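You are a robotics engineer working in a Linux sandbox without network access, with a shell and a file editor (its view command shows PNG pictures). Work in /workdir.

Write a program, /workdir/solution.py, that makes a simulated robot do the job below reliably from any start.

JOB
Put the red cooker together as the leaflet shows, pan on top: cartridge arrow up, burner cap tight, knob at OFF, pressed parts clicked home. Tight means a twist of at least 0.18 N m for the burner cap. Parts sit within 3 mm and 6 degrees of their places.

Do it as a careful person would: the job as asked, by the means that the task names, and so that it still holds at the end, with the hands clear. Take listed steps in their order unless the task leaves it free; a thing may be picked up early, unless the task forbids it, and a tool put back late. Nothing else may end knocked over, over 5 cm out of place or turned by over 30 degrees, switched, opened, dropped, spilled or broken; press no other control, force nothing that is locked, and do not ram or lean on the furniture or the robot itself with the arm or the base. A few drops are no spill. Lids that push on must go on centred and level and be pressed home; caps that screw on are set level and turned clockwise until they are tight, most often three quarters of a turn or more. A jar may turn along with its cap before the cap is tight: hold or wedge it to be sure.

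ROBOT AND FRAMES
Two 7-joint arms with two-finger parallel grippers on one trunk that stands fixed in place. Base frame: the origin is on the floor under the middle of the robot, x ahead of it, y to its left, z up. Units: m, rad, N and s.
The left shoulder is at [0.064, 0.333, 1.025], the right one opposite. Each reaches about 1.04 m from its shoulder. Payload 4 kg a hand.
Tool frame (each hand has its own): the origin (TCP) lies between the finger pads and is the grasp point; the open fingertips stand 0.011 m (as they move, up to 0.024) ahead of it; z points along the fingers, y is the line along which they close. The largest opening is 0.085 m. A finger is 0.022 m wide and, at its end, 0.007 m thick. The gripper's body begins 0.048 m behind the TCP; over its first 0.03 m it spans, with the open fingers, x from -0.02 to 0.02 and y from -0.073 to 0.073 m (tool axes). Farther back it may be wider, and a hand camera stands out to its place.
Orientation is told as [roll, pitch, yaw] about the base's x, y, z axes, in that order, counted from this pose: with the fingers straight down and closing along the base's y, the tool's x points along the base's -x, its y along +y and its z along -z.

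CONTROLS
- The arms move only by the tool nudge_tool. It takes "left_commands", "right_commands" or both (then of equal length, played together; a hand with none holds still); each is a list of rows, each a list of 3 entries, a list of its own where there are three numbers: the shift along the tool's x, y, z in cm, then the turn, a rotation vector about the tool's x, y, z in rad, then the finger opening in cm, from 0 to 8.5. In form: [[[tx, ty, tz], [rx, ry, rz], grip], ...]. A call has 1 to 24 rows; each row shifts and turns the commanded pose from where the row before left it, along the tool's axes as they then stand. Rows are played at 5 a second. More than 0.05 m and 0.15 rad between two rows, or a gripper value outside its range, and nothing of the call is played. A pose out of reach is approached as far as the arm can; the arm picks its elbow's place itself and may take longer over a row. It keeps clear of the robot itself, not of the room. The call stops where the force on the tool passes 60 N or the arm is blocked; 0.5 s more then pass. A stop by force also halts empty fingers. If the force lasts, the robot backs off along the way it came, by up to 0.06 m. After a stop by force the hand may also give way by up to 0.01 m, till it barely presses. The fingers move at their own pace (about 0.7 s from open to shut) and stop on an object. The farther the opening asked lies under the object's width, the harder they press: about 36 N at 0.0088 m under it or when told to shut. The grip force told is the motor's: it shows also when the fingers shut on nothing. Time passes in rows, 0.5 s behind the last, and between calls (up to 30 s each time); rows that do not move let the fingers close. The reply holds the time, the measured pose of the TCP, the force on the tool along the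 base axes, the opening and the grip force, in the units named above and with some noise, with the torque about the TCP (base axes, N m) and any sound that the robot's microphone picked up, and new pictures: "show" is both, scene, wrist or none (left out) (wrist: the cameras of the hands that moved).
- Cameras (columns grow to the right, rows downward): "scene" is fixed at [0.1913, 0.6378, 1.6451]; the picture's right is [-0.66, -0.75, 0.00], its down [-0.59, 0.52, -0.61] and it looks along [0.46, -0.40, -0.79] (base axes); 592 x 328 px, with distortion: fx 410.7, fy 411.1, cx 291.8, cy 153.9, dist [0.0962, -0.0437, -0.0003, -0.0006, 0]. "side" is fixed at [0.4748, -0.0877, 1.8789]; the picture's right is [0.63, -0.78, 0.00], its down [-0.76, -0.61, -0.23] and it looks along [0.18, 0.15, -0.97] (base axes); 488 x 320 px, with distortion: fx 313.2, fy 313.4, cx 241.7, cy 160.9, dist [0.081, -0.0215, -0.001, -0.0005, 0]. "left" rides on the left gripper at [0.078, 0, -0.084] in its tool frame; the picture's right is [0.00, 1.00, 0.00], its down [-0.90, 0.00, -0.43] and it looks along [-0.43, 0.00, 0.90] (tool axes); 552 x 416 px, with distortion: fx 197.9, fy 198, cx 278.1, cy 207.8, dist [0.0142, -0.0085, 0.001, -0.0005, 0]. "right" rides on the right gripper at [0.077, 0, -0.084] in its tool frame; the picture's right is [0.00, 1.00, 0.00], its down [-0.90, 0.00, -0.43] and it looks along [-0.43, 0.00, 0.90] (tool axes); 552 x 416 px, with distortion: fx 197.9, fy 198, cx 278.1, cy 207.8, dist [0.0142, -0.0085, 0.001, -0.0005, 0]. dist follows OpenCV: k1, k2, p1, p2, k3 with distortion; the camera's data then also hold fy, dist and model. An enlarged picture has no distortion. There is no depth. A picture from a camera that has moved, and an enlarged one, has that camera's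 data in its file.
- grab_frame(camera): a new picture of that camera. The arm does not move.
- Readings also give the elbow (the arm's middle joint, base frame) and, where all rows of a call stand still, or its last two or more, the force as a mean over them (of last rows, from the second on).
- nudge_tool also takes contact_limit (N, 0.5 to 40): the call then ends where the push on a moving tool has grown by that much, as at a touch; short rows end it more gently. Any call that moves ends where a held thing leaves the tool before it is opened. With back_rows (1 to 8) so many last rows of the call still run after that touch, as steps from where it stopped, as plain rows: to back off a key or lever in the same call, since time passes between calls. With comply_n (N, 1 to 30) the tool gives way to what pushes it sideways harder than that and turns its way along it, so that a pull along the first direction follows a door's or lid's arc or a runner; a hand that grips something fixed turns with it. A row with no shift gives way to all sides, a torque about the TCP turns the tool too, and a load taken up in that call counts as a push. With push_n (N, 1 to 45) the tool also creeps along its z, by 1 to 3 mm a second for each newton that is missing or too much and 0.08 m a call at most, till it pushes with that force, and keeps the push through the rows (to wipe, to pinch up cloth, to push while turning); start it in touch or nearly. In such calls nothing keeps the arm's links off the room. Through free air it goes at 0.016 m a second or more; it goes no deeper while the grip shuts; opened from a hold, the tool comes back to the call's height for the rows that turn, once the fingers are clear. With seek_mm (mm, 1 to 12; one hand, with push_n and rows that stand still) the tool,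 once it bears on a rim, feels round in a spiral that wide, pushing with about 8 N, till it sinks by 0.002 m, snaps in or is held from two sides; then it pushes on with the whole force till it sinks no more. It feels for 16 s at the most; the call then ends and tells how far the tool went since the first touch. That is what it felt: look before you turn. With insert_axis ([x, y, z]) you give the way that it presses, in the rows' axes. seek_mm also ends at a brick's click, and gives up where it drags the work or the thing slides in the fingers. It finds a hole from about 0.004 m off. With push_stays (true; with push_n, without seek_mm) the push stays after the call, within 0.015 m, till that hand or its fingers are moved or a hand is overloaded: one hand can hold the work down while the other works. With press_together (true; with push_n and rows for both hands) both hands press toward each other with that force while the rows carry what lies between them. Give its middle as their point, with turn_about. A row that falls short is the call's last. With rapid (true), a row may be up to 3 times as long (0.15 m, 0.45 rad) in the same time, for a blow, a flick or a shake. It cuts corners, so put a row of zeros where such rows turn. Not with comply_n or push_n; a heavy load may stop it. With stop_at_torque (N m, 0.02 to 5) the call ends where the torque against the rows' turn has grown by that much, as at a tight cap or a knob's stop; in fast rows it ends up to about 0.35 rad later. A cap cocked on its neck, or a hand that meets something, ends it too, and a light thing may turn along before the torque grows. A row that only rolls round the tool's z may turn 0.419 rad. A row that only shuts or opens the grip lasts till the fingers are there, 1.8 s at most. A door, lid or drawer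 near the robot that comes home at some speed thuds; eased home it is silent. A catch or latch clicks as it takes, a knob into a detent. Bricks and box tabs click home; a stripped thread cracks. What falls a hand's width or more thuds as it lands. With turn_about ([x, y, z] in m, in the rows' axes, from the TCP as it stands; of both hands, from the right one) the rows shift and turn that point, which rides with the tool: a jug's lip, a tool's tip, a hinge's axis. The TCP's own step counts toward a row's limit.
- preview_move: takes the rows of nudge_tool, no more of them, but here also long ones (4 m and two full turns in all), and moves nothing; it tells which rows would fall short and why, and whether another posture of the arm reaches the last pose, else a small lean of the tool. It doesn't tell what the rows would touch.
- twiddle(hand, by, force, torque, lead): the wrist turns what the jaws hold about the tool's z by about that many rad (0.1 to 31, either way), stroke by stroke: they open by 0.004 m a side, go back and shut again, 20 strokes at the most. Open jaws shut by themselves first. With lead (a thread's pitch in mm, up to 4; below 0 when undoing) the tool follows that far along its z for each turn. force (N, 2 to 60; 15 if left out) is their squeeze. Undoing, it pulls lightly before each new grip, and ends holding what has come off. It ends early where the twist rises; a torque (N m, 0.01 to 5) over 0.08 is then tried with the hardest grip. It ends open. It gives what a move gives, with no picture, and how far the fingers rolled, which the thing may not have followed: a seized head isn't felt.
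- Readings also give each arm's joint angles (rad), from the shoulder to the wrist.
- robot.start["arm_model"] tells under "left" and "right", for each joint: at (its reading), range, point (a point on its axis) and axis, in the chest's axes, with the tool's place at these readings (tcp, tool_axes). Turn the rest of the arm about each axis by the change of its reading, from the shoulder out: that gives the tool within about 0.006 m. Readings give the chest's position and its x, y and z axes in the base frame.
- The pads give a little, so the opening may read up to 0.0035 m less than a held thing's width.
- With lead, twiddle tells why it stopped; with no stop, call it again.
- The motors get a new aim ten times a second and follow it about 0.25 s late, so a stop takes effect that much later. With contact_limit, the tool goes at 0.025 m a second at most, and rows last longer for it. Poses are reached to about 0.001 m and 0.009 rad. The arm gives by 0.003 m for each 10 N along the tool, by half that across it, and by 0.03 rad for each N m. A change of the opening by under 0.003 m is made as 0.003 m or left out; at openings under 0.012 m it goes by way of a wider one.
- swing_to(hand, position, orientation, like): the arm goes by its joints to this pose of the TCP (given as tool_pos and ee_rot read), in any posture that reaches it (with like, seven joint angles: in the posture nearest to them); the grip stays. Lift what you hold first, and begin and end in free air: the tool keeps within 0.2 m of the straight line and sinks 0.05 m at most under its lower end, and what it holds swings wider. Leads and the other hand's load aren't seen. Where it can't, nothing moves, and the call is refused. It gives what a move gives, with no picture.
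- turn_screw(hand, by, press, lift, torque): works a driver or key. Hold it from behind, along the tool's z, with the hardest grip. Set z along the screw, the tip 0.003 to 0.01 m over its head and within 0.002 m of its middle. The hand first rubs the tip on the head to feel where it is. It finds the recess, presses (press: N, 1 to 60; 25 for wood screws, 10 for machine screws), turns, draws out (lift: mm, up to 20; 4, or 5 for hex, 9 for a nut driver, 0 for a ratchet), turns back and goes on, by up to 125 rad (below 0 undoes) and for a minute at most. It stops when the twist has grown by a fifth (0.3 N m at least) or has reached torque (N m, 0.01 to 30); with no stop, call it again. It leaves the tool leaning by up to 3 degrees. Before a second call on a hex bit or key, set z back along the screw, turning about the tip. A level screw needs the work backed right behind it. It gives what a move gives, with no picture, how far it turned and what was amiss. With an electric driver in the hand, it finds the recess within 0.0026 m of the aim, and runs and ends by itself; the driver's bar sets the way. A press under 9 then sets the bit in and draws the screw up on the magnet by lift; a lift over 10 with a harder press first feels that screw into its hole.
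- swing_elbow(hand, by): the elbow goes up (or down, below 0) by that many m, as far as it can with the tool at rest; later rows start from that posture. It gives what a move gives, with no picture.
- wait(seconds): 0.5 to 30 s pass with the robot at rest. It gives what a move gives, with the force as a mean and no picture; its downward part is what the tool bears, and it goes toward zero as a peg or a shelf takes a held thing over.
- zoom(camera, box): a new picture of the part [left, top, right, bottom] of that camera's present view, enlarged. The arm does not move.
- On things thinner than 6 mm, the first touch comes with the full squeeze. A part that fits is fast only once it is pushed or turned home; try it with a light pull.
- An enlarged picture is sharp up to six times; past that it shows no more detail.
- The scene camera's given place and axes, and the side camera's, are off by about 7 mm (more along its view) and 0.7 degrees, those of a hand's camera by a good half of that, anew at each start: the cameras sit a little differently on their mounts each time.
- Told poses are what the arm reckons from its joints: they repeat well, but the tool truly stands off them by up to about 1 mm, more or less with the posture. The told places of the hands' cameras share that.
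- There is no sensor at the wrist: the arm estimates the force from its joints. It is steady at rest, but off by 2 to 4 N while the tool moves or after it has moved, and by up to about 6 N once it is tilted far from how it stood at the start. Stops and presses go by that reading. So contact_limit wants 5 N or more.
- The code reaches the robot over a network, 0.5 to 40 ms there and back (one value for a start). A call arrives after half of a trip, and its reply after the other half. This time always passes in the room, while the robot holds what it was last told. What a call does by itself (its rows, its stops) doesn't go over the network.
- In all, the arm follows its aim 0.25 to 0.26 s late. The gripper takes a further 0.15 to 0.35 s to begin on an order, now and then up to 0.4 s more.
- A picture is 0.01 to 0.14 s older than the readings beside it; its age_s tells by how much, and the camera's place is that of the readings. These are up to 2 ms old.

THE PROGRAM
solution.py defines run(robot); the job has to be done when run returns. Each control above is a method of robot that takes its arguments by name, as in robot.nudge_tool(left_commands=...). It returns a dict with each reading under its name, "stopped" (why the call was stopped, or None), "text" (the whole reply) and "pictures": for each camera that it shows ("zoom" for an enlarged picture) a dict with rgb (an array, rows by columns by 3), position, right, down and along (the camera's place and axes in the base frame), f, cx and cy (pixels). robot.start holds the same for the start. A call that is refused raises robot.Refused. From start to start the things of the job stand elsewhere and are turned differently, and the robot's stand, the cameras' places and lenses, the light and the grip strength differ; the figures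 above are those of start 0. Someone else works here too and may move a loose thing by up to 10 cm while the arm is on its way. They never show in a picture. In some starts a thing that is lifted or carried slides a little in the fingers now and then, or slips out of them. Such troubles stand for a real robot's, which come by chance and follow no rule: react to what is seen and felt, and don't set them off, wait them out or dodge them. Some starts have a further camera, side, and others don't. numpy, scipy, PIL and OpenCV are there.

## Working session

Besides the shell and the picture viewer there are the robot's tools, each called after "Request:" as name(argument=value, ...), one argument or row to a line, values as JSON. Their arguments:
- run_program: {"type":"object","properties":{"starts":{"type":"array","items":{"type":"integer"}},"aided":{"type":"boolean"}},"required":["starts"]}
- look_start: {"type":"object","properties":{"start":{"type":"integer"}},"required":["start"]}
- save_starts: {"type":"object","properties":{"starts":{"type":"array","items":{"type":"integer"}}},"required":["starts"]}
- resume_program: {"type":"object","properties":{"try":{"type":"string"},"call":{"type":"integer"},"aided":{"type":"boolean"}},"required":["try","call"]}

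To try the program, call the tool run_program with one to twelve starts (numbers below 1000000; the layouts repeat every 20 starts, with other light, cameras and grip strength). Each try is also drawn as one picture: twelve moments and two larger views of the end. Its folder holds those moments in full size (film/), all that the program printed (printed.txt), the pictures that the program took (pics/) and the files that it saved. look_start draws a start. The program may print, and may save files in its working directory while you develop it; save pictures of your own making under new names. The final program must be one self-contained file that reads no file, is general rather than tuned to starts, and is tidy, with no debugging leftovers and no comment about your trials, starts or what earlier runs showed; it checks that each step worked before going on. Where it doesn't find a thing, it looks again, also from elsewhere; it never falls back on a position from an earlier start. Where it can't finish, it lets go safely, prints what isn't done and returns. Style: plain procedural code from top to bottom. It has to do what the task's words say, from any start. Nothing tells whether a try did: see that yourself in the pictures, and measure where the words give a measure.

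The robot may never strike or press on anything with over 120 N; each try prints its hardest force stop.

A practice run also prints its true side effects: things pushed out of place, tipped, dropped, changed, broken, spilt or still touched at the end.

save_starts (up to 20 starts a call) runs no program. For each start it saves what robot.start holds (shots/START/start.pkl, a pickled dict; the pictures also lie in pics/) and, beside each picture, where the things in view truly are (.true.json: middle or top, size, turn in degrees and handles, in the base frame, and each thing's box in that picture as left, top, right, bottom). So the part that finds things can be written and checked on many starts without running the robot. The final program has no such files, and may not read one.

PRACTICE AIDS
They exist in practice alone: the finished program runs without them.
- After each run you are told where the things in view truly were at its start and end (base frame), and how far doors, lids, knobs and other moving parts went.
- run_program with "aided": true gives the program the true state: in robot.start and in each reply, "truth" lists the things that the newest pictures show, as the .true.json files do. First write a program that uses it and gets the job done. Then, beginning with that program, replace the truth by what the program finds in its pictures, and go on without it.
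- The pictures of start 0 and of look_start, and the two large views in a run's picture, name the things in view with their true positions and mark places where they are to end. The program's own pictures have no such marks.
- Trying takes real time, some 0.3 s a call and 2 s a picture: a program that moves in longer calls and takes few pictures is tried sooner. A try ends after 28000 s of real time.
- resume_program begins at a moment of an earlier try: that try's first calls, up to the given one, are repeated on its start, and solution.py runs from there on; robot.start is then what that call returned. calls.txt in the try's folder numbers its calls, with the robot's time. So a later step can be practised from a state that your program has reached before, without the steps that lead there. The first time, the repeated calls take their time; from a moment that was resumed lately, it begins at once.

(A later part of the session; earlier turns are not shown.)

```bash
cd /workdir; cat src/j_plan.py src/k_locate.py
```

```text
# ---------------------------------------------------------------- grips and seats

def grips(width, tips, tilts, turns=(0,), seats=True, cost=0, base=STILL):
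    """Ways to hold a part: the middle of the finger tips at `tips` (mm), the tool tilted about the closing line."""
    found = []
    for tilt, side, yaw in itertools.product(tilts, (0, np.pi), turns):
        axes = turn(EY * tilt * DEG) @ FINGERS_DOWN @ turn(EZ * side)
        pose = spin(yaw * DEG) @ base @ frame(np.array(tips) * MM - axes[:, 2] * finger_tip(width * MM), axes)
        found.append({"pose": pose, "width": width * MM, "seats": seats, "cost": cost + (tilt / 30) ** 2 * (abs(tilt) <= 30)})
    return found


def side_grips(width, lowest, past, tilts, **more):
    """Grips on a round part that may be lying: the pads end `lowest` over its foot and `past` beyond its axis."""
    return [grip for tilt in tilts for grip in
            grips(width, (10 * abs(np.cos(tilt * DEG)) - past, 0, lowest + 10 * np.sin(tilt * DEG)), [tilt], **more)]


def end_grips(length, pasts, **more):
    """Grips on both ends of a lying part."""
    base = frame(EZ * length * MM / 2, np.array([EY, EZ, EX]).T)
    return [grip for past in pasts for grip in grips(length, (0, 0, -past), [0], base=base, seats=False, cost=8 / past, **more)]


AROUND = np.arange(0, 360, 15)
PRONG_EDGES = frame((-0.45 * MM, 0, 42.2 * MM), turn(EY * 4.9 * DEG)) @ spin(-np.pi / 2)
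GRIPS = {"pin": grips(12, (0, 0, 19), (0, 15)) + side_grips(12, 13, 5, (35, 45, 55), cost=1) + end_grips(40, (5, 2.5))
         + [grip for lowest, cost in ((9, 0), (-8, 2), (20, 2)) for grip in side_grips(12, lowest, 5, (70, 90, 110), seats=False, cost=cost)],
         "drum": grips(52, (0, 0, 8), (0, 10, 20)) + side_grips(52, 2, 13, (45, 60, 90, 135), seats=False),
         "cap": grips(55.6, (0, 0, 4), [0]) + side_grips(55.6, 2, 10, (10, 20, 45), seats=False),
         "plate": grips(11, (74, 0, 4), [0], [45]) + grips(11, (74, 0, 6), (-12, 12), [45], cost=2),
         "prong": grips(4, (10, 0, 25), range(-30, 31, 10)) + grips(65.3, (0, 0, -5.5), range(-18, 19, 6), base=PRONG_EDGES, cost=1),
         "cartridge": grips(65, (-10, 0, 56), [90], AROUND) + grips(65, (-8, 0, 56), (60, 75, 105, 120), AROUND[::2], cost=0.5),
         "hood": grips(15.4, (0, 0, 49), [0]) + grips(15.4, (0, 0, 52), (-25, -12, 12, 25)),
         "lever": grips(18, (0, 0, 7), (0, 12, 24)) + side_grips(18, 2, 8, (35, 45, 55, 70, 90, 110), seats=False)
         + side_grips(18, 2, 8, [135], seats=False, cost=2) + end_grips(24, (8, 4)),
         "knob": grips(10, (0, 0, 15.5), [0]) + grips(10, (0, 0, 18), (-24, -12, 12, 24)) + end_grips(28, [10], turns=AROUND[::2])
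         + side_grips(32, 1.5, 10, (10, 30), seats=False, turns=AROUND) + side_grips(32, 1.5, 14, (45, 60, 90, 135), seats=False, turns=AROUND),
         "pan": grips(5, (0, 57.4, 42), (-30, -15, 0, 15, 30), AROUND[4:-3] - 90)}
ROUND, PRESSED = ("pin", "drum", "cap", "lever"), ("pin", "lever", "knob")
# Turns about its own axis that leave a part as it was.
SAME = {**dict.fromkeys(ROUND, AROUND), "plate": (0, 90, 180, 270)}
# How far the tool may be twisted off a grip for the pick (degrees); the part falls into line.
SKEWS = {"pin": (0, -10, 10, -20, 20, -30, 30), "lever": (0, -10, 10, -20, 20)}
REGRIP_COST = 6


def seat(x, y, z, yaw=0):
    return frame((x * MM, y * MM, z * MM)) @ spin(yaw * DEG)


# Each part's place on the case, and how far over it (mm) the part comes free.
SEATS = {"pin": (seat(*SOCKET, 40.3), 9), "drum": (seat(*BURNER, 45.5), 38), "cap": (seat(*BURNER, 71.5), 11),
         "plate": (seat(*BURNER, 50), 36),
         **{name: (seat(*BURNER, 53, yaw) @ seat(67, 0, 0), 9) for name, yaw in zip(PRONGS, (-45, -135, 45, 135))},
         "cartridge": (seat(85, BAY_AXIS, 47.6) @ frame(axes=turn(EY * -np.pi / 2)), 46), "hood": (seat(17.5, BAY_AXIS + 0.3, 39.5), 42),
         "lever": (seat(*LOCK_PEG, 62), 13), "knob": (seat(*KNOB_PEG, 62, 180), 13), "pan": (seat(*BURNER, 98, 110), 6)}


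def seat_of(thing):
    """Where a part is to go; the prongs follow the plate's play in the case."""
    on_plate = thing in PRONGS and "plate" in S["seated"]
    return S["where"]["case"] @ (S["seated"]["plate"] @ inverse(SEATS["plate"][0]) if on_plate else STILL) @ SEATS[thing][0]


def alike(thing, pose):
    """The poses in which a part looks the same; a round part that leans is counted from its level diameter."""
    if kind_of(thing) in ROUND and abs(pose[2, 2]) < 0.995:
        pose = pose @ spin(bearing(pose[2, :2]))
    return np.array([pose @ spin(yaw * DEG) for yaw in SAME.get(kind_of(thing), (0,))])


# ---------------------------------------------------------------- planning a pick and place

def backed(pose, distance):
    """The tool pose drawn back, as nearly upward as the pads' faces allow."""
    return shifted(pose, distance * unit(EZ - pose[2, 1] * pose[:3, 1]))


def pose_costs(hand, poses, width, rise):
    """How awkward each tool pose is; endless where it is out of reach or in the ground."""
    margin = np.minimum(reach_margin(hand, poses), reach_margin(hand, poses + frame(EZ * rise) - STILL) + 0.1)
    costs = np.where(margin > 0, 1.5 * (1 - margin) ** 2 + 2 * (1 + poses[:, 2, 2]) + (poses[:, 2, 1] / 0.25) ** 2, np.inf)
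    able = poses[np.isfinite(costs)]
    points = hand_shape(width)["corners"] @ able[:, :3, :3].transpose(0, 2, 1) + able[:, None, :3, 3]
    costs[np.isfinite(costs)] += np.where((points[..., 2] > ground(points) + 0.3 * MM).all(1), 0, np.inf)
    return costs


def pick_poses(thing, poses, grip):
    """Tool poses that take the part at any of its poses, the grips they end in, and how much they are skewed."""
    skews = np.array(SKEWS.get(thing, [0]) if abs(grip["pose"][2, 1]) < 0.9 else [0]) * DEG
    picks = (poses @ grip["pose"])[:, None] @ np.array([spin(skew) for skew in skews])
    return picks.reshape(-1, 4, 4), np.tile(abs(skews), len(poses))


def clearest(poses, costs, extra, width, things, limit):
    """The cheapest of the poses once crowding is counted in: cost, index and the opening to come and go with."""
    best = (limit, None, None)
    for k in np.argsort(costs)[:24]:
        if costs[k] >= best[0]:
            break
        shut = gap(hand_shape(width), poses[k], things, 7 * MM, 0.3 * MM)
        for spare in (8 * MM, 5.5 * MM, 3.5 * MM) if shut > 1.5 * MM else ():
            wide, room = min(width + 2 * (spare + extra[k]), 0.085), min(shut, spare - MM)
            for distance in (0, 0.01, 0.025, 0.045):
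                room = min(room, gap(hand_shape(wide), backed(poses[k], distance), things, 7 * MM, 0.3 * MM)) if room > 1.5 * MM else 0
            if room > 1.5 * MM:
                best = min(best, (costs[k] + 14 * MM / room - 2, k, wide), key=lambda item: item[0])
            if room >= spare - MM - 1e-9:
                break
    return best


def plan_move(thing, goals, later, choices, things, limit):
    """The easiest way to take a part to one of the goals by one of the (hand, grip) choices; `later` is what each goal leaves to do."""
    starts, options, best = alike(thing, S["where"][thing]), [], {"cost": limit}
    for hand, grip in choices:
        picks, skews = pick_poses(thing, starts, grip)
        pick_costs = pose_costs(hand, picks, grip["width"], 0.02) + 4 * skews + 0.3 * (hand != S["hand"])
        if np.isfinite(pick_costs.min()):
            place_costs = pose_costs(hand, goals @ grip["pose"], grip["width"], 0.04) + grip["cost"] + later
            options.append((pick_costs.min() + place_costs.min(), hand, grip, picks, skews, pick_costs, place_costs))
    for bound, hand, grip, picks, skews, pick_costs, place_costs in sorted(options, key=lambda option: option[0])[:60]:
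        if bound >= best["cost"]:
            break
        extra = 12 * MM * np.tan(skews) + grip["width"] / 2 * (1 / np.cos(skews) - 1)
        pick_cost, i, wide = clearest(picks, pick_costs, extra, grip["width"], things, best["cost"] - place_costs.min())
        if i is not None:
            cost, j, release = clearest(goals @ grip["pose"], place_costs + pick_cost, np.zeros(len(goals)), grip["width"], things, best["cost"])
            if j is not None:
                best = {"cost": cost, "hand": hand, "grip": grip, "pick": picks[i], "wide": wide, "goal": goals[j], "release": release,
                        "start": starts[i * len(starts) // len(picks)]}
    return best


def free_spots(thing, things):
    """Some open places on the board, well apart."""
    board, radius = S["where"]["board"], min(shape_of(thing)["radius"], 0.055)
    spots = grid(np.arange(-0.14, 0.1, 0.015), np.arange(-0.44, 0.45, 0.015), [0])
    inland = np.min(np.array([0.165, 0.46]) - abs(spots[:, :2]), axis=1)
    spots = carry(board, spots)
    room = cKDTree(things.data[::5, :2]).query(spots[:, :2])[0] - radius
    merit = np.minimum(room, 0.05) + 0.5 * np.minimum(inland, 0.06) - 0.1 * np.linalg.norm(spots - middle_of(thing), axis=1)
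    chosen = []
    for k in np.argsort(-merit):
        if room[k] > 0.012 and inland[k] > radius + 0.01 and all(np.linalg.norm(spots[k] - other) > 0.045 for other in chosen):
            chosen.append(spots[k])
    return chosen[:16]


def rests_for(thing, things):
    """Poses in which a part may be put down to be taken anew."""
    kind, shape = kind_of(thing), shape_of(thing)
    turns = {"prong": [], "cartridge": lying(12), "pin": yaws(12) + lying(12), "lever": yaws(12) + lying(12),
             "drum": yaws(12) + lying(12), "knob": yaws(12) + lying(8, 2)}.get(kind, yaws(12))
    rests = [shifted(resting(shape, axes), spot) for spot in free_spots(thing, things) for axes in turns]
    points = cloud(shape)[::len(cloud(shape)) // 600 + 1]
    return np.array([pose for pose in rests if things.query(carry(pose, points), distance_upper_bound=0.01)[0].min() > 0.01])


def work_left(thing, rests, goals, later, choices, things, limit):
    """For each rest, about what it costs to take the part on from there to one of the goals."""
    left = np.full(len(rests), np.inf)
    for hand, grip in choices:
        costs = pose_costs(hand, goals @ grip["pose"], grip["width"], 0.04) + grip["cost"] + later + REGRIP_COST
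        cost = clearest(goals @ grip["pose"], costs, np.zeros(len(goals)), grip["width"], things, limit)[0]
        if cost < limit:
            costs = cost + pose_costs(hand, rests @ grip["pose"], grip["width"], 0.02)
            better = np.flatnonzero(costs < np.minimum(left, limit))
            points = carry(grip["pose"], cloud(hand_shape(grip["width"]))[::50])
            points = points @ rests[better, :3, :3].transpose(0, 2, 1) + rests[better, None, :3, 3]
            roomy = better[(things.query(points, distance_upper_bound=0.02)[0] > 0.02).all(1)]
            left[roomy] = costs[roomy]
    if kind_of(thing) in ROUND:
        group = np.unique(np.round(rests[:, :3, 2:].reshape(-1, 6), 3) + 0, axis=0, return_inverse=True)[1].ravel()
        left = np.array([left[group == k].min() for k in group])
    return left


def plan(thing):
    """The next move for a part: to its seat, or to a rest where it can be taken better. None if there is no way."""
    things, every = obstacles(thing), list(itertools.product(HANDS, GRIPS[kind_of(thing)]))
    goals, choices = alike(thing, seat_of(thing)), [(hand, grip) for hand, grip in every if grip["seats"]]
    best, later = {**plan_move(thing, goals, 0, choices, things, 60), "seats": True}, 0
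    rests = rests_for(thing, things) if best["cost"] > REGRIP_COST + 2 else ()
    for moves in (1, 2):
        if len(rests) == 0 or len(goals) == 0 or best["cost"] < REGRIP_COST * moves + 2:
            break
        later = work_left(thing, rests, goals, later, choices, things, best["cost"] - 1)
        goals, later, choices = rests[np.isfinite(later)], later[np.isfinite(later)], every
        found = plan_move(thing, goals, later, choices, things, best["cost"]) if len(goals) else best
        best = {**found, "seats": False} if found["cost"] < best["cost"] else best
    return best if "hand" in best else None


def lies_under_something(thing):
    """Whether a small part, lifted straight up, would catch on another."""
    shape, middle = shape_of(thing), middle_of(thing)
    points = middle + 0.93 * (carry(S["where"][thing], cloud(shape)) - middle) + 0.01 * EZ
    return thing in PRESSED and any(hidden(points, middle + 10 * EZ, *other).any() for other in others_than(thing))


def plan_rake(thing):
    """A way to draw a small part out of a tight place between the open fingers. Only loose parts may be nudged."""
    shape, middle = shape_of(thing), middle_of(thing)
    points = carry(S["where"][thing], shape["corners"])
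    if thing in PRONGS and S["where"][thing][2, 2] > 0.9:
        return None
    things, fixed = obstacles(thing), obstacles(thing, *set(SEATS) - set(PRONGS))
    footprints, ways = cKDTree(fixed.data[:, :2]), []
    for hand, yaw, tilt, aside in itertools.product(HANDS, AROUND * DEG, np.arange(-2, 3) * 13 * DEG, np.arange(-2, 3) * 3.5 * MM):
        level = S["where"]["board"][:3, :3] @ turn(EZ * yaw)
        axes, wide = level @ turn(EY * tilt) @ FINGERS_DOWN, 2 * abs((points - middle) @ level[:, 1]).max() + 7 * MM
        tips = np.r_[middle[:2], points[:, 2].min() + MM + 8.5 * MM * abs(np.sin(tilt))] + aside * level[:, 0]
        first = frame(tips - finger_tip(0.012) * axes[:, 2], axes)
        if wide > 0.085 or reach_margin(hand, first) < 0.1 or gap(hand_shape(wide), first, things, 2 * MM, 0.3 * MM) < 1.5 * MM:
            continue
        start = min(gap(hand_shape(wide), backed(first, distance), things, 6 * MM, 0.3 * MM) for distance in (0, 0.01, 0.025, 0.045))
        for sign in (-1, 1):
            room, cost = start, abs(aside) / (7 * MM) + pose_costs(hand, first[None], wide, 0.02)[0]
            for distance in sign * np.arange(1, 11) * 0.01:
                last, end = shifted(first, distance * level[:, 1]), middle + distance * level[:, 1]
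                room = min(room, gap(hand_shape(wide), last, fixed, 6 * MM, 0.3 * MM))
                if room < 1.5 * MM or reach_margin(hand, last) < 0 or ground(end) != ground(middle):
                    break
                cost += 0.2 + (gap(hand_shape(wide), last, things, 2 * MM, 0) < 2 * MM)
                if abs(distance) > 0.025 and footprints.query(end[:2])[0] > shape["radius"] + 8 * MM:
                    ways.append({"cost": cost + 14 * MM / room, "hand": hand, "wide": wide, "first": first, "last": last})
                    break
    return min(ways, key=lambda way: way["cost"], default=None)


# ---------------------------------------------------------------- keeping track of things

WORK_AREA = np.array([0.69, 0.1, 0.75])
SURVEY_STANDS = [(0, 0), (-0.06, 0.2), (0.08, -0.1)]
BELIEVED = 0.42


def join_up():
    """From here on, the case and the parts seated on it count as one shape."""
    pieces = [piece for name, offset in S["seated"].items() for piece in placed(SHAPES[kind_of(name)][0], offset)]
    S["cooker"] = model(CASE + pieces, 4)


def nearest_hand(point):
    return min(HANDS, key=lambda hand: np.linalg.norm(point - shoulder(hand)) - 0.06 * (hand == S["hand"]))


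def overview(hand, y, outward):
    """One wide picture and three closer ones of a stretch of the table."""
    middle = np.array([WORK_AREA[0], y, WORK_AREA[2]])
    travel(hand, looking_pose(hand, middle + (outward - 0.145) * EX, 0.42, 6 * DEG, 0, 0))
    corners = grid((-0.105, 0.105), (-0.14, 0.14), [0])
    return look(hand, ball(middle, 0.3)), [look(hand, middle + x * EX + corners) for x in (-0.16, 0, 0.16)]


def survey(sideways, outward):
    stops = (("right", -0.42), ("right", -0.21), ("left", 0), ("left", 0.21), ("left", 0.42))
    views = [overview(hand, WORK_AREA[1] + y + sideways, outward) for hand, y in stops]
    return [wide for wide, _ in views], [tile for _, tiles in views for tile in tiles]


def spot(thing, wides, tiles, on_top=False):
    """Note where the survey's pictures show a thing."""
    views = wides if shape_of(thing)["radius"] > 0.06 else tiles
    pose, score = spot_in(thing, views, S["where"]["board"][:3, 3] - 0.03 * EX, (0.24, 0.66), on_top, wides)
    S["where"].pop(thing, None)
    if score > 0.3:
        S["where"][thing] = pose
    return score > 0.3


def level_fit(pose, views, height_slack):
    """Fit the case, which stands level."""
    pose = frame(pose[:3, 3]) @ spin(bearing(pose[:3, 0]))
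    return fit(shape_of("case"), pose, views, (6, 6, height_slack, 0.02, 0.02, 2), others_than("case") + loads(), (8, 4, 2, 1.5))


def refit_case(views):
    """Fit the case anew. False if the pictures do not show it about where it was."""
    case, score = level_fit(S["where"]["case"], views, 0.5)
    if score > 0.3:
        S["where"]["case"] = case
    return score > 0.3


def misfit(thing):
    """How far a part is from its seat: sideways and up (m), and turned (rad)."""
    pose, middle = S["where"][thing], shape_of(thing)["middle"]
    goals = alike(thing, seat_of(thing))
    turned_by = min(np.linalg.norm(turn_vector(inverse(goal) @ pose)) for goal in goals)
    if kind_of(thing) in ROUND:
        turned_by = angle_between(pose[:3, 2], EZ)
    shift = carry(pose, middle) - carry(goals[0], middle)
    return np.linalg.norm(shift[:2]), shift[2], turned_by


def take_stock():
    """Find the case, true up both cameras on it and on the finger pads, then find the board and the parts."""
    S["where"]["board"] = frame(WORK_AREA)
    for hand in HANDS:
        swing_arm(hand, parking_pose(hand))
    pads = {hand: pad_views(hand) for hand in HANDS}
    for hand in HANDS:
        mount_from_pads(hand, pads[hand])
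    for stand in SURVEY_STANDS:
        wides, tiles = survey(*stand)
        for hand in HANDS:
            note_cast(hand, [view for view in wides if view["hand"] == hand])
        if spot("case", wides, tiles):
            break
    else:
        return False
    for hand in ("left", "right"):
        views = close_views(hand, "case", S["where"]["case"], [0.15], 3)
        seeds = [shifted(S["where"]["case"], EZ * rise * MM) for rise in (-8, 0, 8)]
        case, _ = max((level_fit(seed, views, 5) for seed in seeds), key=lambda found: found[1])
        S["where"]["case"] = tune_mount(hand, pads[hand], views, case)
    S["where"]["board"] = S["where"]["fixtures"] = board_pose(wides, S["where"]["case"])[0]
    for name, (x, y) in zip(PRONGS, RACK):
        S["where"][name] = S["where"]["board"] @ seat(x, y, 0, -90)
    for thing in ("plate", "hood", "cartridge", "pan", "drum", "cap", "knob", "lever", "pin"):
        spot(thing, wides, tiles)
    return True


def look_at(thing):
    """Fit a part to two pictures from close by, and the case too if it is on it. None if the part is not there."""
    pose, middle = S["where"][thing], middle_of(thing)
    radii = [shape_of(thing)["radius"] + 0.02] + [0.15] * bool(misfit(thing)[0] < 0.02)
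    views = close_views(nearest_hand(middle), thing, pose, radii)
    close = views[::len(radii)]
    pose, score = best_pose(thing, close, np.r_[middle[:2], ground(middle)], 0.03, [pose]) if views else (None, 0)
    if score < BELIEVED:
        return None
    S["where"][thing] = pose
    if len(radii) > 1:
        refit_case(views)
    return close


def search_near(thing):
    """Look for a part round the place where it last was."""
    middle = middle_of(thing)
    centre = np.r_[middle[:2], ground(middle)]
    views = close_views(nearest_hand(middle), thing, shifted(S["where"][thing], centre - middle), [0.15])
    pose, score = spot_in(thing, views, centre, (0.14, 0.14), True)
    if score > 0.3:
        S["where"][thing] = pose
    return score > 0.3


def locate(thing):
    """Find a part: where it last was, near there, or anywhere. Returns the close pictures of it."""
    views = thing in S["where"] and (look_at(thing) or search_near(thing) and look_at(thing))
    for stand in SURVEY_STANDS[1:] + SURVEY_STANDS[:1]:
        views = views or spot(thing, *survey(*stand), True) and look_at(thing)
    return views


def find_case():
    """Find the case again after it has been moved."""
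    hand, middle = S["hand"], S["where"]["case"][:3, 3]
    views = close_views(hand, "case", S["where"]["case"], [0.26])
    pose, score = spot_in("case", views, middle, (0.15, 0.15))
    if score > 0.2:
        S["where"]["case"] = level_fit(frame(np.r_[pose[:2, 3], middle[2]], pose[:3, :3]), views, 0.5)[0]
    return score > 0.2
```

```bash
cd /workdir; cat src/l_handle.py src/y_run.py; cat dev/build.py dev/debug.py 2>/dev/null || cat debug.py
```

```text
# ---------------------------------------------------------------- taking and putting

def loads():
    return [(shape_of(thing), tool_pose(S["hand"]) @ held) for thing, held in S["held"].items()]


def pose_in_hand(thing):
    return tool_pose(S["hand"]) @ S["held"][thing]


def tool_for(thing, goal, rise=0):
    return shifted(goal @ inverse(S["held"][thing]), EZ * rise)


def check_hold(thing):
    """See how the part lies between the fingers, for it may have slid. False if it is gone."""
    hand, shape, pose = S["hand"], shape_of(thing), pose_in_hand(thing)
    if opening(hand) < S["width"] - 5 * MM:
        return False
    view, tool = look(hand, ball(carry(pose, shape["middle"]), shape["radius"] + 8 * MM)), tool_pose(hand)
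    view["opening"], view["fixed along"], axes = max(view["opening"] - 1.5 * MM, 0), tool[:3, 1], tool[:3, :3]
    tips = carry(tool, EZ * (finger_tip(S["width"]) - 6 * MM))
    poses = [nudged(pose, np.r_[0, 0, 0, 0, angle * DEG, 0], tips, axes) for angle in range(-24, 25, 6)]
    shifts = grid(np.arange(-12, 13, 2), [0], np.arange(-6, 15, 2)) * MM @ axes.T
    scores = scan(view, shape, poses, shifts, 1.5 * MM) - 4 * np.linalg.norm(shifts, axis=1)
    seeds = [pose] + [shifted(poses[k], shifts[scores[k].argmax()]) for k in np.argsort(-scores.max(1))[:3]]
    stayed = fit(shape, pose, [view], (0.7, 0.3, 0.7, 0.5, 1, 1), (), (3, 2, 1.5, 1.5), axes)
    slid = [fit(shape, seed, [view], (2, 0.5, 2, 1.5, 5, 3), (), (4, 2.5, 1.5, 1.5), axes, pose) for seed in seeds]
    pose, score = max([stayed] + [(found, merit - 0.1) for found, merit in slid], key=lambda found: found[1])
    if score > 0.3:
        S["held"][thing] = inverse(tool) @ pose
    return score > 0.3 or opening(hand) > max(S["width"] - 2 * MM, 2 * MM)


def lower(hand, depth, newtons, step=2 * MM):
    """Go straight down until the push has grown that much. True at a touch."""
    return not move(hand, shifted(tool_pose(hand), -depth * EZ), step, contact_limit=newtons)


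def let_go(thing, width):
    hand = S["hand"]
    S["where"][thing] = pose_in_hand(thing)
    S["held"].clear()
    set_grip(hand, width)
    move(hand, within_reach(hand, backed(tool_pose(hand), 0.045)), 0.015)


def note_loss(thing):
    """The part has left the fingers: it is to be looked for under the place where that was noticed."""
    pose = pose_in_hand(thing)
    S["held"].clear()
    points = carry(pose, shape_of(thing)["corners"])
    S["where"][thing] = shifted(pose, EZ * (support(points, thing) - points[:, 2]).max())
    set_grip(S["hand"], 0.06)


def take_hold(thing, way, views):
    """Close the fingers on a part as planned. False if it is no longer there."""
    hand, shape, width = way["hand"], shape_of(thing), way["grip"]["width"]
    if not travel(hand, within_reach(hand, backed(way["pick"], 0.045))):
        return False
    set_grip(hand, way["wide"])
    view = look(hand, ball(middle_of(thing), shape["radius"] + 8 * MM))
    pose, _ = fit(shape, S["where"][thing], views + [view], (2, 2, 2, 3, 3, 3), others_than(thing), (3, 1.5, 1.5))
    if likeness(shape, [pose], [view], others_than(thing)) < 0.25:
        return False
    tips = carry(way["pick"], EZ * finger_tip(width))
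    pick = shifted(way["pick"], carry(pose @ inverse(S["where"][thing]), tips) - tips)
    settle(hand, backed(pick, 0.012))
    move(hand, pick, 0.004, contact_limit=8)
    set_grip(hand, max(width - 12 * MM, 0))
    short = (inverse(tool_pose(hand)) @ pick)[:3, 3] * [1, 0, 1]
    S["held"][thing], S["width"] = frame(short) @ inverse(way["grip"]["pose"]), width
    S["taken from"] = pose_in_hand(thing)
    del S["where"][thing]
    if abs(opening(hand) - width) > 4.5 * MM:
        let_go(thing, way["wide"])
    return thing in S["held"]


def lift(thing, way):
    """Raise the part a little. False if it is fast or does not come along."""
    hand = way["hand"]
    free = move(hand, within_reach(hand, shifted(tool_pose(hand), 0.03 * EZ)), 0.005, contact_limit=14)
    S["fast"][thing] = S["fast"].get(thing) and not free
    if not check_hold(thing):
        note_loss(thing)
    elif not free:
        put_back(thing, way)
    return thing in S["held"]


def squared(thing, goal):
    """The goal, turned about its axis to suit the hold if the part is round."""
    if kind_of(thing) not in ROUND:
        return goal
    pose = pose_in_hand(thing)
    return frame(goal[:3, 3], swing(pose[:3, 2], goal[:3, 2]) @ pose[:3, :3])


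def carry_over(thing, goal, rise):
    """Bring the held part over a goal. False if the arm did not get there or the part is lost."""
    hand = S["hand"]
    arrived = travel(hand, within_reach(hand, tool_for(thing, goal, rise)))
    if not check_hold(thing):
        note_loss(thing)
    return arrived and thing in S["held"]


def put_down(thing, goal, release):
    """Set the held part down on something level."""
    if carry_over(thing, goal, 0.025):
        settle(S["hand"], tool_for(thing, squared(thing, goal), 6 * MM))
    if thing in S["held"]:
        lower(S["hand"], 0.25, 5, 2 * MM)
        let_go(thing, release)


def put_back(thing, way):
    if np.linalg.norm(pose_in_hand(thing)[:2, 3] - S["taken from"][:2, 3]) > 5 * MM:
        return put_down(thing, S["taken from"], way["wide"])
    lower(S["hand"], 0.06, 5)
    let_go(thing, way["wide"])


def rake_out(thing):
    """Draw a part into the open, and look again at what the hand came near. False if there is no way to."""
    way = plan_rake(thing)
    if way is None:
        return False
    hand = way["hand"]
    if travel(hand, within_reach(hand, backed(way["first"], 0.045))):
        set_grip(hand, way["wide"])
        settle(hand, backed(way["first"], 0.012))
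        if move(hand, way["first"], 0.004, contact_limit=8) and move(hand, way["last"], 0.004, contact_limit=10):
            set_grip(hand, 0.008)
        set_grip(hand, way["wide"])
        S["where"][thing] = shifted(S["where"][thing], (tool_pose(hand) - way["first"])[:3, 3] * [1, 1, 0])
        fingers = cKDTree(carry(tool_pose(hand), cloud(hand_shape(way["wide"]))))
        move(hand, within_reach(hand, backed(tool_pose(hand), 0.06)), 0.015)
        set_grip(hand, 0.085)
        for name in set(SEATS) & set(S["where"]) - {thing}:
            if gap(shape_of(name), S["where"][name], fingers, 4 * MM, -1) < 4 * MM:
                locate(name)
    return True


# ---------------------------------------------------------------- seating

STROKE, THREAD_PITCH, CAP_TORQUE = 90 * DEG, 1.2, 0.3
# How far over its seat (mm) a part that has found its way in first meets resistance.
ENGAGES = {"pin": 5, "cap": 7, "lever": 8, "knob": 8}


def peeping_pose(thing, over):
    """A tool pose near `over` from which the camera sees most of the case past a large load."""
    hand, things, points = S["hand"], obstacles(), carry(S["where"]["case"], MODELS["case"]["points"])
    points = points[np.linalg.norm(points - carry(seat_of(thing), shape_of(thing)["middle"]), axis=1) < 0.14]

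    def seen(tool):
        camera = tool @ S["mount"][hand]
        blocks = [(shape_of(thing), tool @ S["held"][thing]), (hand_shape(opening(hand)), tool), *others_than()]
        covered = np.any([hidden(points, camera[:3, 3] + 0.01 * camera[:3, 2], *block) for block in blocks], axis=0)
        return (~covered & (unit(points - camera[:3, 3]) @ camera[:3, 2] > 0.75)).sum()

    poses = [shifted(over, 0.09 * heading(k * np.pi / 4) + 0.03 * EZ) for k in range(8)]
    poses = [pose for pose in poses if reach_margin(hand, pose) > 0 and hand_gap(hand, pose, things, 0.012) >= 0.012]
    return max(poses + [over], key=seen)


def bring_over_seat(thing, offset, rise):
    """Carry the part over its seat and see where the case is from there. False if either fails."""
    hand, goal, views = S["hand"], S["where"]["case"] @ offset, []
    middle = carry(goal, shape_of(thing)["middle"] * [1, 1, 0])
    large = shape_of(thing)["radius"] > 0.06
    if large and travel(hand, peeping_pose(thing, tool_for(thing, goal, rise))):
        views.append(look(hand, ball(middle, 0.14)))
    if not carry_over(thing, goal, rise):
        return False
    return refit_case(views + [look(hand, ball(middle, radius)) for radius in ([0.18] if large else [0.13, 0.05])])


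def feel_for_hole(hand):
    down = tool_pose(hand)[:3, :3].T @ -EZ
    play(hand, [STILL] * 4, push_n=10, seek_mm=4, insert_axis=down.tolist())
    lower(hand, 0.05, 6)


def press_home(hand):
    """Press ever harder until the part clicks."""
    clicks = S["clicks"]
    for newtons in (20, 32, 40):
        lower(hand, 0.045, newtons, 3 * MM)
        if S["clicks"] > clicks:
            break


def screw_on(hand):
    """Turn the cap in strokes that keep the fingers off the spark pin. True once it is tight."""
    axes = tool_pose(hand)[:3, :3]
    for _ in range(30):
        reply = call("twiddle", hand=hand, by=STROKE, force=15, torque=CAP_TORQUE, lead=THREAD_PITCH)
        S["grip"][hand] = opening(hand)
        if "stopped" in reply["text"]:
            return "torque asked" in reply["text"]
        move(hand, frame(np.r_[seat_of("cap")[:2, 3], tool_pose(hand)[2, 3]], axes))
    return False


def is_engaged(thing, goal):
    return pose_in_hand(thing)[2, 3] - goal[2, 3] < ENGAGES.get(thing, 2.5) * MM


def fasten(thing, way, clicks):
    """Press or screw home a part that stands on its seat, and let it go."""
    if thing in PRESSED and S["clicks"] == clicks:
        press_home(way["hand"])
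    S["fast"][thing] = screw_on(way["hand"]) if thing == "cap" else S["clicks"] > clicks or S["fast"].get(thing)
    note("fastened", thing, S["fast"][thing], pose_in_hand(thing)[2, 3] - seat_of(thing)[2, 3])
    let_go(thing, way["release"])


def fasten_in_place(thing, way):
    """Turn a part that stands on its seat the right way and press or screw it home."""
    clicks, tool = S["clicks"], tool_for(thing, squared(thing, way["goal"]))
    if thing == "knob":
        move(way["hand"], frame(np.r_[tool[:2, 3], tool_pose(way["hand"])[2, 3]], tool[:3, :3]), stop_at_torque=0.5)
    fasten(thing, way, clicks)


def put_on_seat(thing, way):
    hand, rise, clicks = way["hand"], SEATS[thing][1] * MM, S["clicks"]
    offset = inverse(S["where"]["case"]) @ way["goal"]
    if thing == "cap":
        offset = SEATS[thing][0] @ spin(STROKE / 2 - bearing(way["grip"]["pose"][:3, 0]))
    ready = bring_over_seat(thing, offset, rise + 0.015)
    if not (ready or thing in S["held"] and find_case() and bring_over_seat(thing, offset, rise + 0.015)):
        return thing in S["held"] and put_back(thing, way)
    goal = squared(thing, S["where"]["case"] @ offset)
    settle(hand, tool_for(thing, goal, rise + 4 * MM))
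    lower(hand, rise + 0.012, 6, 3 * MM)
    note("touch", thing, pose_in_hand(thing)[2, 3] - goal[2, 3])
    if not is_engaged(thing, goal):
        feel_for_hole(hand)
        note("sought", thing, pose_in_hand(thing)[2, 3] - goal[2, 3], (pose_in_hand(thing) - goal)[:2, 3] * 1e3)
    fasten(thing, way, clicks)


# ---------------------------------------------------------------- the job

LOOSE = ("plate", "cartridge", "hood", "pan")
ATTEMPTS = 10


def is_home(thing):
    sideways, up, turned_by = misfit(thing)
    fast = thing not in ENGAGES or S["fast"].get(thing)
    return bool(fast) and sideways < 2.5 * MM and abs(up) < 3.5 * MM and turned_by < 5 * DEG


def stands_on_seat(thing):
    """Whether a part that has to be pressed or screwed home is in position for that."""
    sideways, up, _ = misfit(thing)
    upright = angle_between(S["where"][thing][:3, 2], EZ) < 5 * DEG
    return upright and sideways < 2.5 * MM and abs(up) < ENGAGES.get(thing, 0) * MM


def add_to_cooker(thing):
    pose = min(alike(thing, S["where"].pop(thing)), key=lambda pose: np.linalg.norm(pose - seat_of(thing)))
    S["seated"][thing] = inverse(S["where"]["case"]) @ (pose if thing in LOOSE else seat_of(thing))
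    join_up()


def assemble(thing):
    """Work on one part until the pictures show it in its place. False if that does not come about."""
    tried_in_place = False
    for _ in range(ATTEMPTS):
        set_grip(S["hand"], 0.085)
        views = locate(thing)
        if not views:
            return False
        if is_home(thing):
            add_to_cooker(thing)
            return True
        way = None if misfit(thing)[0] > 0.01 and lies_under_something(thing) else plan(thing)
        if way is None:
            if not rake_out(thing):
                return False
            continue
        tried_in_place = way["seats"] and stands_on_seat(thing) and not tried_in_place
        if not take_hold(thing, way, views):
            continue
        if tried_in_place:
            fasten_in_place(thing, way)
        elif lift(thing, way):
            if way["seats"]:
                put_on_seat(thing, way)
            else:
                put_down(thing, way["goal"], way["release"])
    return False


def run(robot):
    begin(robot)
    try:
        if take_stock():
            for thing in SEATS:
                if not assemble(thing):
                    break
    except robot.Refused as refusal:
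        print("A call was refused:", refusal)
    for thing in list(S["held"]):
        lower(S["hand"], 0.25, 5)
        let_go(thing, opening(S["hand"]) + 0.012)
    travel(S["hand"], parking_pose(S["hand"]))
    missing = [thing for thing in SEATS if thing not in S["seated"]]
    print("Not done: " + ", ".join(missing) if missing else "The cooker is put together.")
import glob,sys
# build.py            -> final ; build.py "dict(stop='drum')" -> with harness
s=''.join(open(f).read() for f in sorted(glob.glob('/workdir/src/[a-y]_*.py')))
if len(sys.argv)>1: s+='\nCONF='+sys.argv[1]+'\n'+open('/workdir/dev/debug.py').read()
open('/workdir/solution.py','w').write(s); compile(s,'solution.py','exec'); print(len(s.split('\n')),'lines')

# ======== dev harness (not part of the final program)
import warnings; warnings.filterwarnings('ignore')
import pickle, time, os, glob as _g, traceback
exec(open('/workdir/dev/viz.py').read())
np.set_printoptions(precision=1,suppress=True,linewidth=200)
DBG={'n':0,'pic':0,'t0':time.time(),'depth':0}
def log(*a):
    with open('log.txt','a') as f: print(f"{DBG['n']:4d}",*a,file=f)
def note(*a): log('  NOTE',*[round(x*1e3,1) if isinstance(x,float) else x for x in a])
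def pc(P): return ' '.join(f'{x:.1f}' for x in ps(P))
def rel(P): return pc(inverse(S['where']['case'])@P)
def pic(name,views,items,others=()):
    DBG['pic']+=1; os.makedirs('dbg',exist_ok=True)
    ims=[over(v,items,f"{DBG['n']} {name}",others) for v in views]
    cv2.imwrite(f"dbg/{DBG['pic']:03d}_{name.split()[0]}.jpg",np.hstack(ims),[1,88]); return DBG['pic']
class Counted:
    def __init__(s,r): s.r=r; s.start=r.start; s.Refused=r.Refused
    def __getattr__(s,name):
        def f(**k):
            out=getattr(s.r,name)(**k); DBG['n']+=1
            with open('replies.txt','a') as g: print('#####',DBG['n'],name,{a:(b if 'commands' not in a else len(b)) for a,b in k.items()},'\n',out['text'],file=g)
            if name not in('zoom','grab_frame'):
                h=S['hand']; o={a:b for a,b in k.items() if 'commands' not in a and a!='insert_axis'}
                txt=[l for l in out['text'].split('\n') if not l.startswith(('t:','left','right','chest'))]
                if (o and name=='nudge_tool') or out['stopped'] or any(w in out['text'] for w in('sound','reach','click','heard')):
                    log('   ',name,o if name=='nudge_tool' else '','F',np.array(out[h+'_contact_force']),'w %.1f'%(out[h+'_width']*1e3),'|',' '.join(txt).replace('the force on the tool changed by as much as was asked; the commanded pose now lies on the row\'s line, as far along as the tool got','TOUCH').replace(f'({h} hand)','')[:300])
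            return out
        return f
def wrapped(name,after):
    f=globals()[name]
    def g(*a,**k):
        t=time.time(); r=f(*a,**k); after(r,time.time()-t,*a,**k); return r
    globals()[name]=g
_look=look
def look(h,p):
    v=_look(h,p); v['call']=DBG['n']; DBG['last']=(DBG.get('last',[])+[v])[-3:]
    os.makedirs('views',exist_ok=True)
    with open(f"views/{DBG['n']:04d}.pkl",'wb') as f: pickle.dump({**v,'rgb':cv2.imencode('.jpg',v['rgb'],[1,97])[1],'S':{k:S[k] for k in S if k not in('robot','read','cooker')}},f)
    return v
_fit=fit
def fit(*a,**k):
    r=_fit(*a,**k); DBG['fits']=(DBG.get('fits',[])+[r[1]])[-6:]; return r
def fits(n): return ' '.join(f'{x:.2f}' for x in DBG.get('fits',[])[-n:])
wrapped('spot_in',lambda r,dt,th,*a,**k: log('spot',th,r[0] is not None and pc(r[0]),round(r[1],2),f'{dt:.0f}s'))
wrapped('best_pose',lambda r,dt,th,views,*a,**k: log('best',th,r[0] is not None and pc(r[0])+' |case '+rel(r[0]),fits(1+len(other_ways(th,STILL))),f'{dt:.0f}s','pic',r[0] is not None and pic(th,views,[(shape_of(th),r[0])],others_than(th))))
wrapped('tune_mount',lambda r,dt,h,*a: log('mount',h,pc(S['mount'][h]@inverse(S['told_mount'][h])),'case',pc(r)))
wrapped('plan',lambda r,dt,th: log('PLAN',th,r and (r['hand'],'seat' if r['seats'] else 'rest '+pc(r['goal']),'cost %.1f'%r['cost'],'tilt %.0f'%(angle_between(r['grip']['pose'][:3,2],-EZ)/DEG),'w %.0f/%.0f/%.0f'%(r['grip']['width']*1e3,r['wide']*1e3,r['release']*1e3),'lean %.0f'%(angle_between(r['pick'][:3,2],-EZ)/DEG)),f'{dt:.0f}s'))
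_check=check_hold
def check_hold(th):
    b=S['held'][th].copy(); n=DBG['n']; r=_check(th); a=S['held'][th]; m=shape_of(th)['middle']
    log('  hold',th,r,'w %.1f'%(opening(S['hand'])*1e3),'shift',(carry(a,m)-carry(b,m))*1e3,'turn',turn_vector(a@inverse(b))/DEG,fits(5),'pic',DBG['n']>n and pic('hold',DBG['last'][-1:],[(shape_of(th),pose_in_hand(th))])); return r
_recheck=refit_case
def refit_case(vs):
    b=S['where']['case'].copy(); r=_recheck(vs)
    log('  case',r,'moved',pc(inverse(b)@S['where']['case']),'to',(S['where']['case'][:3,3]*1e3),fits(1),'pic',pic('case',vs[-2:],[(shape_of('case'),S['where']['case'])]+loads(),others_than('case')+loads())); return r
wrapped('take_hold',lambda r,dt,th,*a: log('  took',th,r,'w %.1f'%(opening(S['hand'])*1e3),'t=%.0f'%S['read']['t']))
wrapped('plan_rake',lambda r,dt,th: log('RAKE',th,r and (r['hand'],'cost %.1f'%r['cost'],pc(r['first']),pc(r['last'])),f'{dt:.0f}s'))
wrapped('note_loss',lambda r,dt,th: log('  LOST',th))
wrapped('find_case',lambda r,dt: log('  FIND CASE',r,pc(S['where']['case'])))
wrapped('screw_on',lambda r,dt,*a: log('  screwed',r,rel(tool_pose(S['hand']))))
wrapped('travel',lambda r,dt,h,g: r or log('  TRAVEL FAILED',h,pc(g)))
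wrapped('is_home',lambda r,dt,th: log('  home?',th,r,np.array(misfit(th))*[1e3,1e3,1/DEG]) if misfit(th)[0]<0.03 else None)
def checkpoint(name):
    pickle.dump({k:v for k,v in S.items() if k not in('robot','read','cooker')},open(f"state_{DBG['n']}.pkl",'wb'))
    log('=====',name,'call',DBG['n'],'t=%.0f real %.0f'%(S['read']['t'],time.time()-DBG['t0']))
_assemble=assemble
def assemble(th):
    if th in S['seated']: return True
    if th==CONF.get('stop'): raise SystemExit
    if th in CONF.get('skip',()): return True
    if th in CONF.get('once',()): CONF['left']=1
    r=_assemble(th); CONF.pop('left',0); checkpoint(f'{th} {r}'); DBG.setdefault('res',[]).append(th+('' if r else ' FAILED'))
    return r or CONF.get('go_on',False)
_plan=plan
def plan(th):
    if CONF.get('left')==0: return None
    return _plan(th)
def _tried(r,dt,*a):
    if 'left' in CONF: CONF['left']-=1
wrapped('put_on_seat',_tried)
_stock=take_stock
def take_stock():
    if 'state' in CONF:
        st=pickle.load(open(CONF['state'],'rb')); S.update(st); [S['where'].pop(k,0) for k in S['seated']]; join_up(); DBG['n']=int(CONF['state'].split('_')[-1][:-4]); return True
    r=_stock(); checkpoint('stock'); return r
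_run=run
def run(robot):
    try: _run(Counted(robot))
    except SystemExit: pass
    except Exception: log(traceback.format_exc()); print(traceback.format_exc()[-400:])
    log('END real %.0f cpu %.0f mem %.0f'%(time.time()-DBG['t0'],time.process_time(),__import__('resource').getrusage(0).ru_maxrss/1e3))
    if CONF: print([r for r in DBG.get('res',[]) if 'FAIL' in r])
_begin=begin
def begin(robot):
    if 'state' not in CONF: return _begin(robot)
    S.clear(); S.update(robot=robot,read=dict(robot.start),fast={})
```

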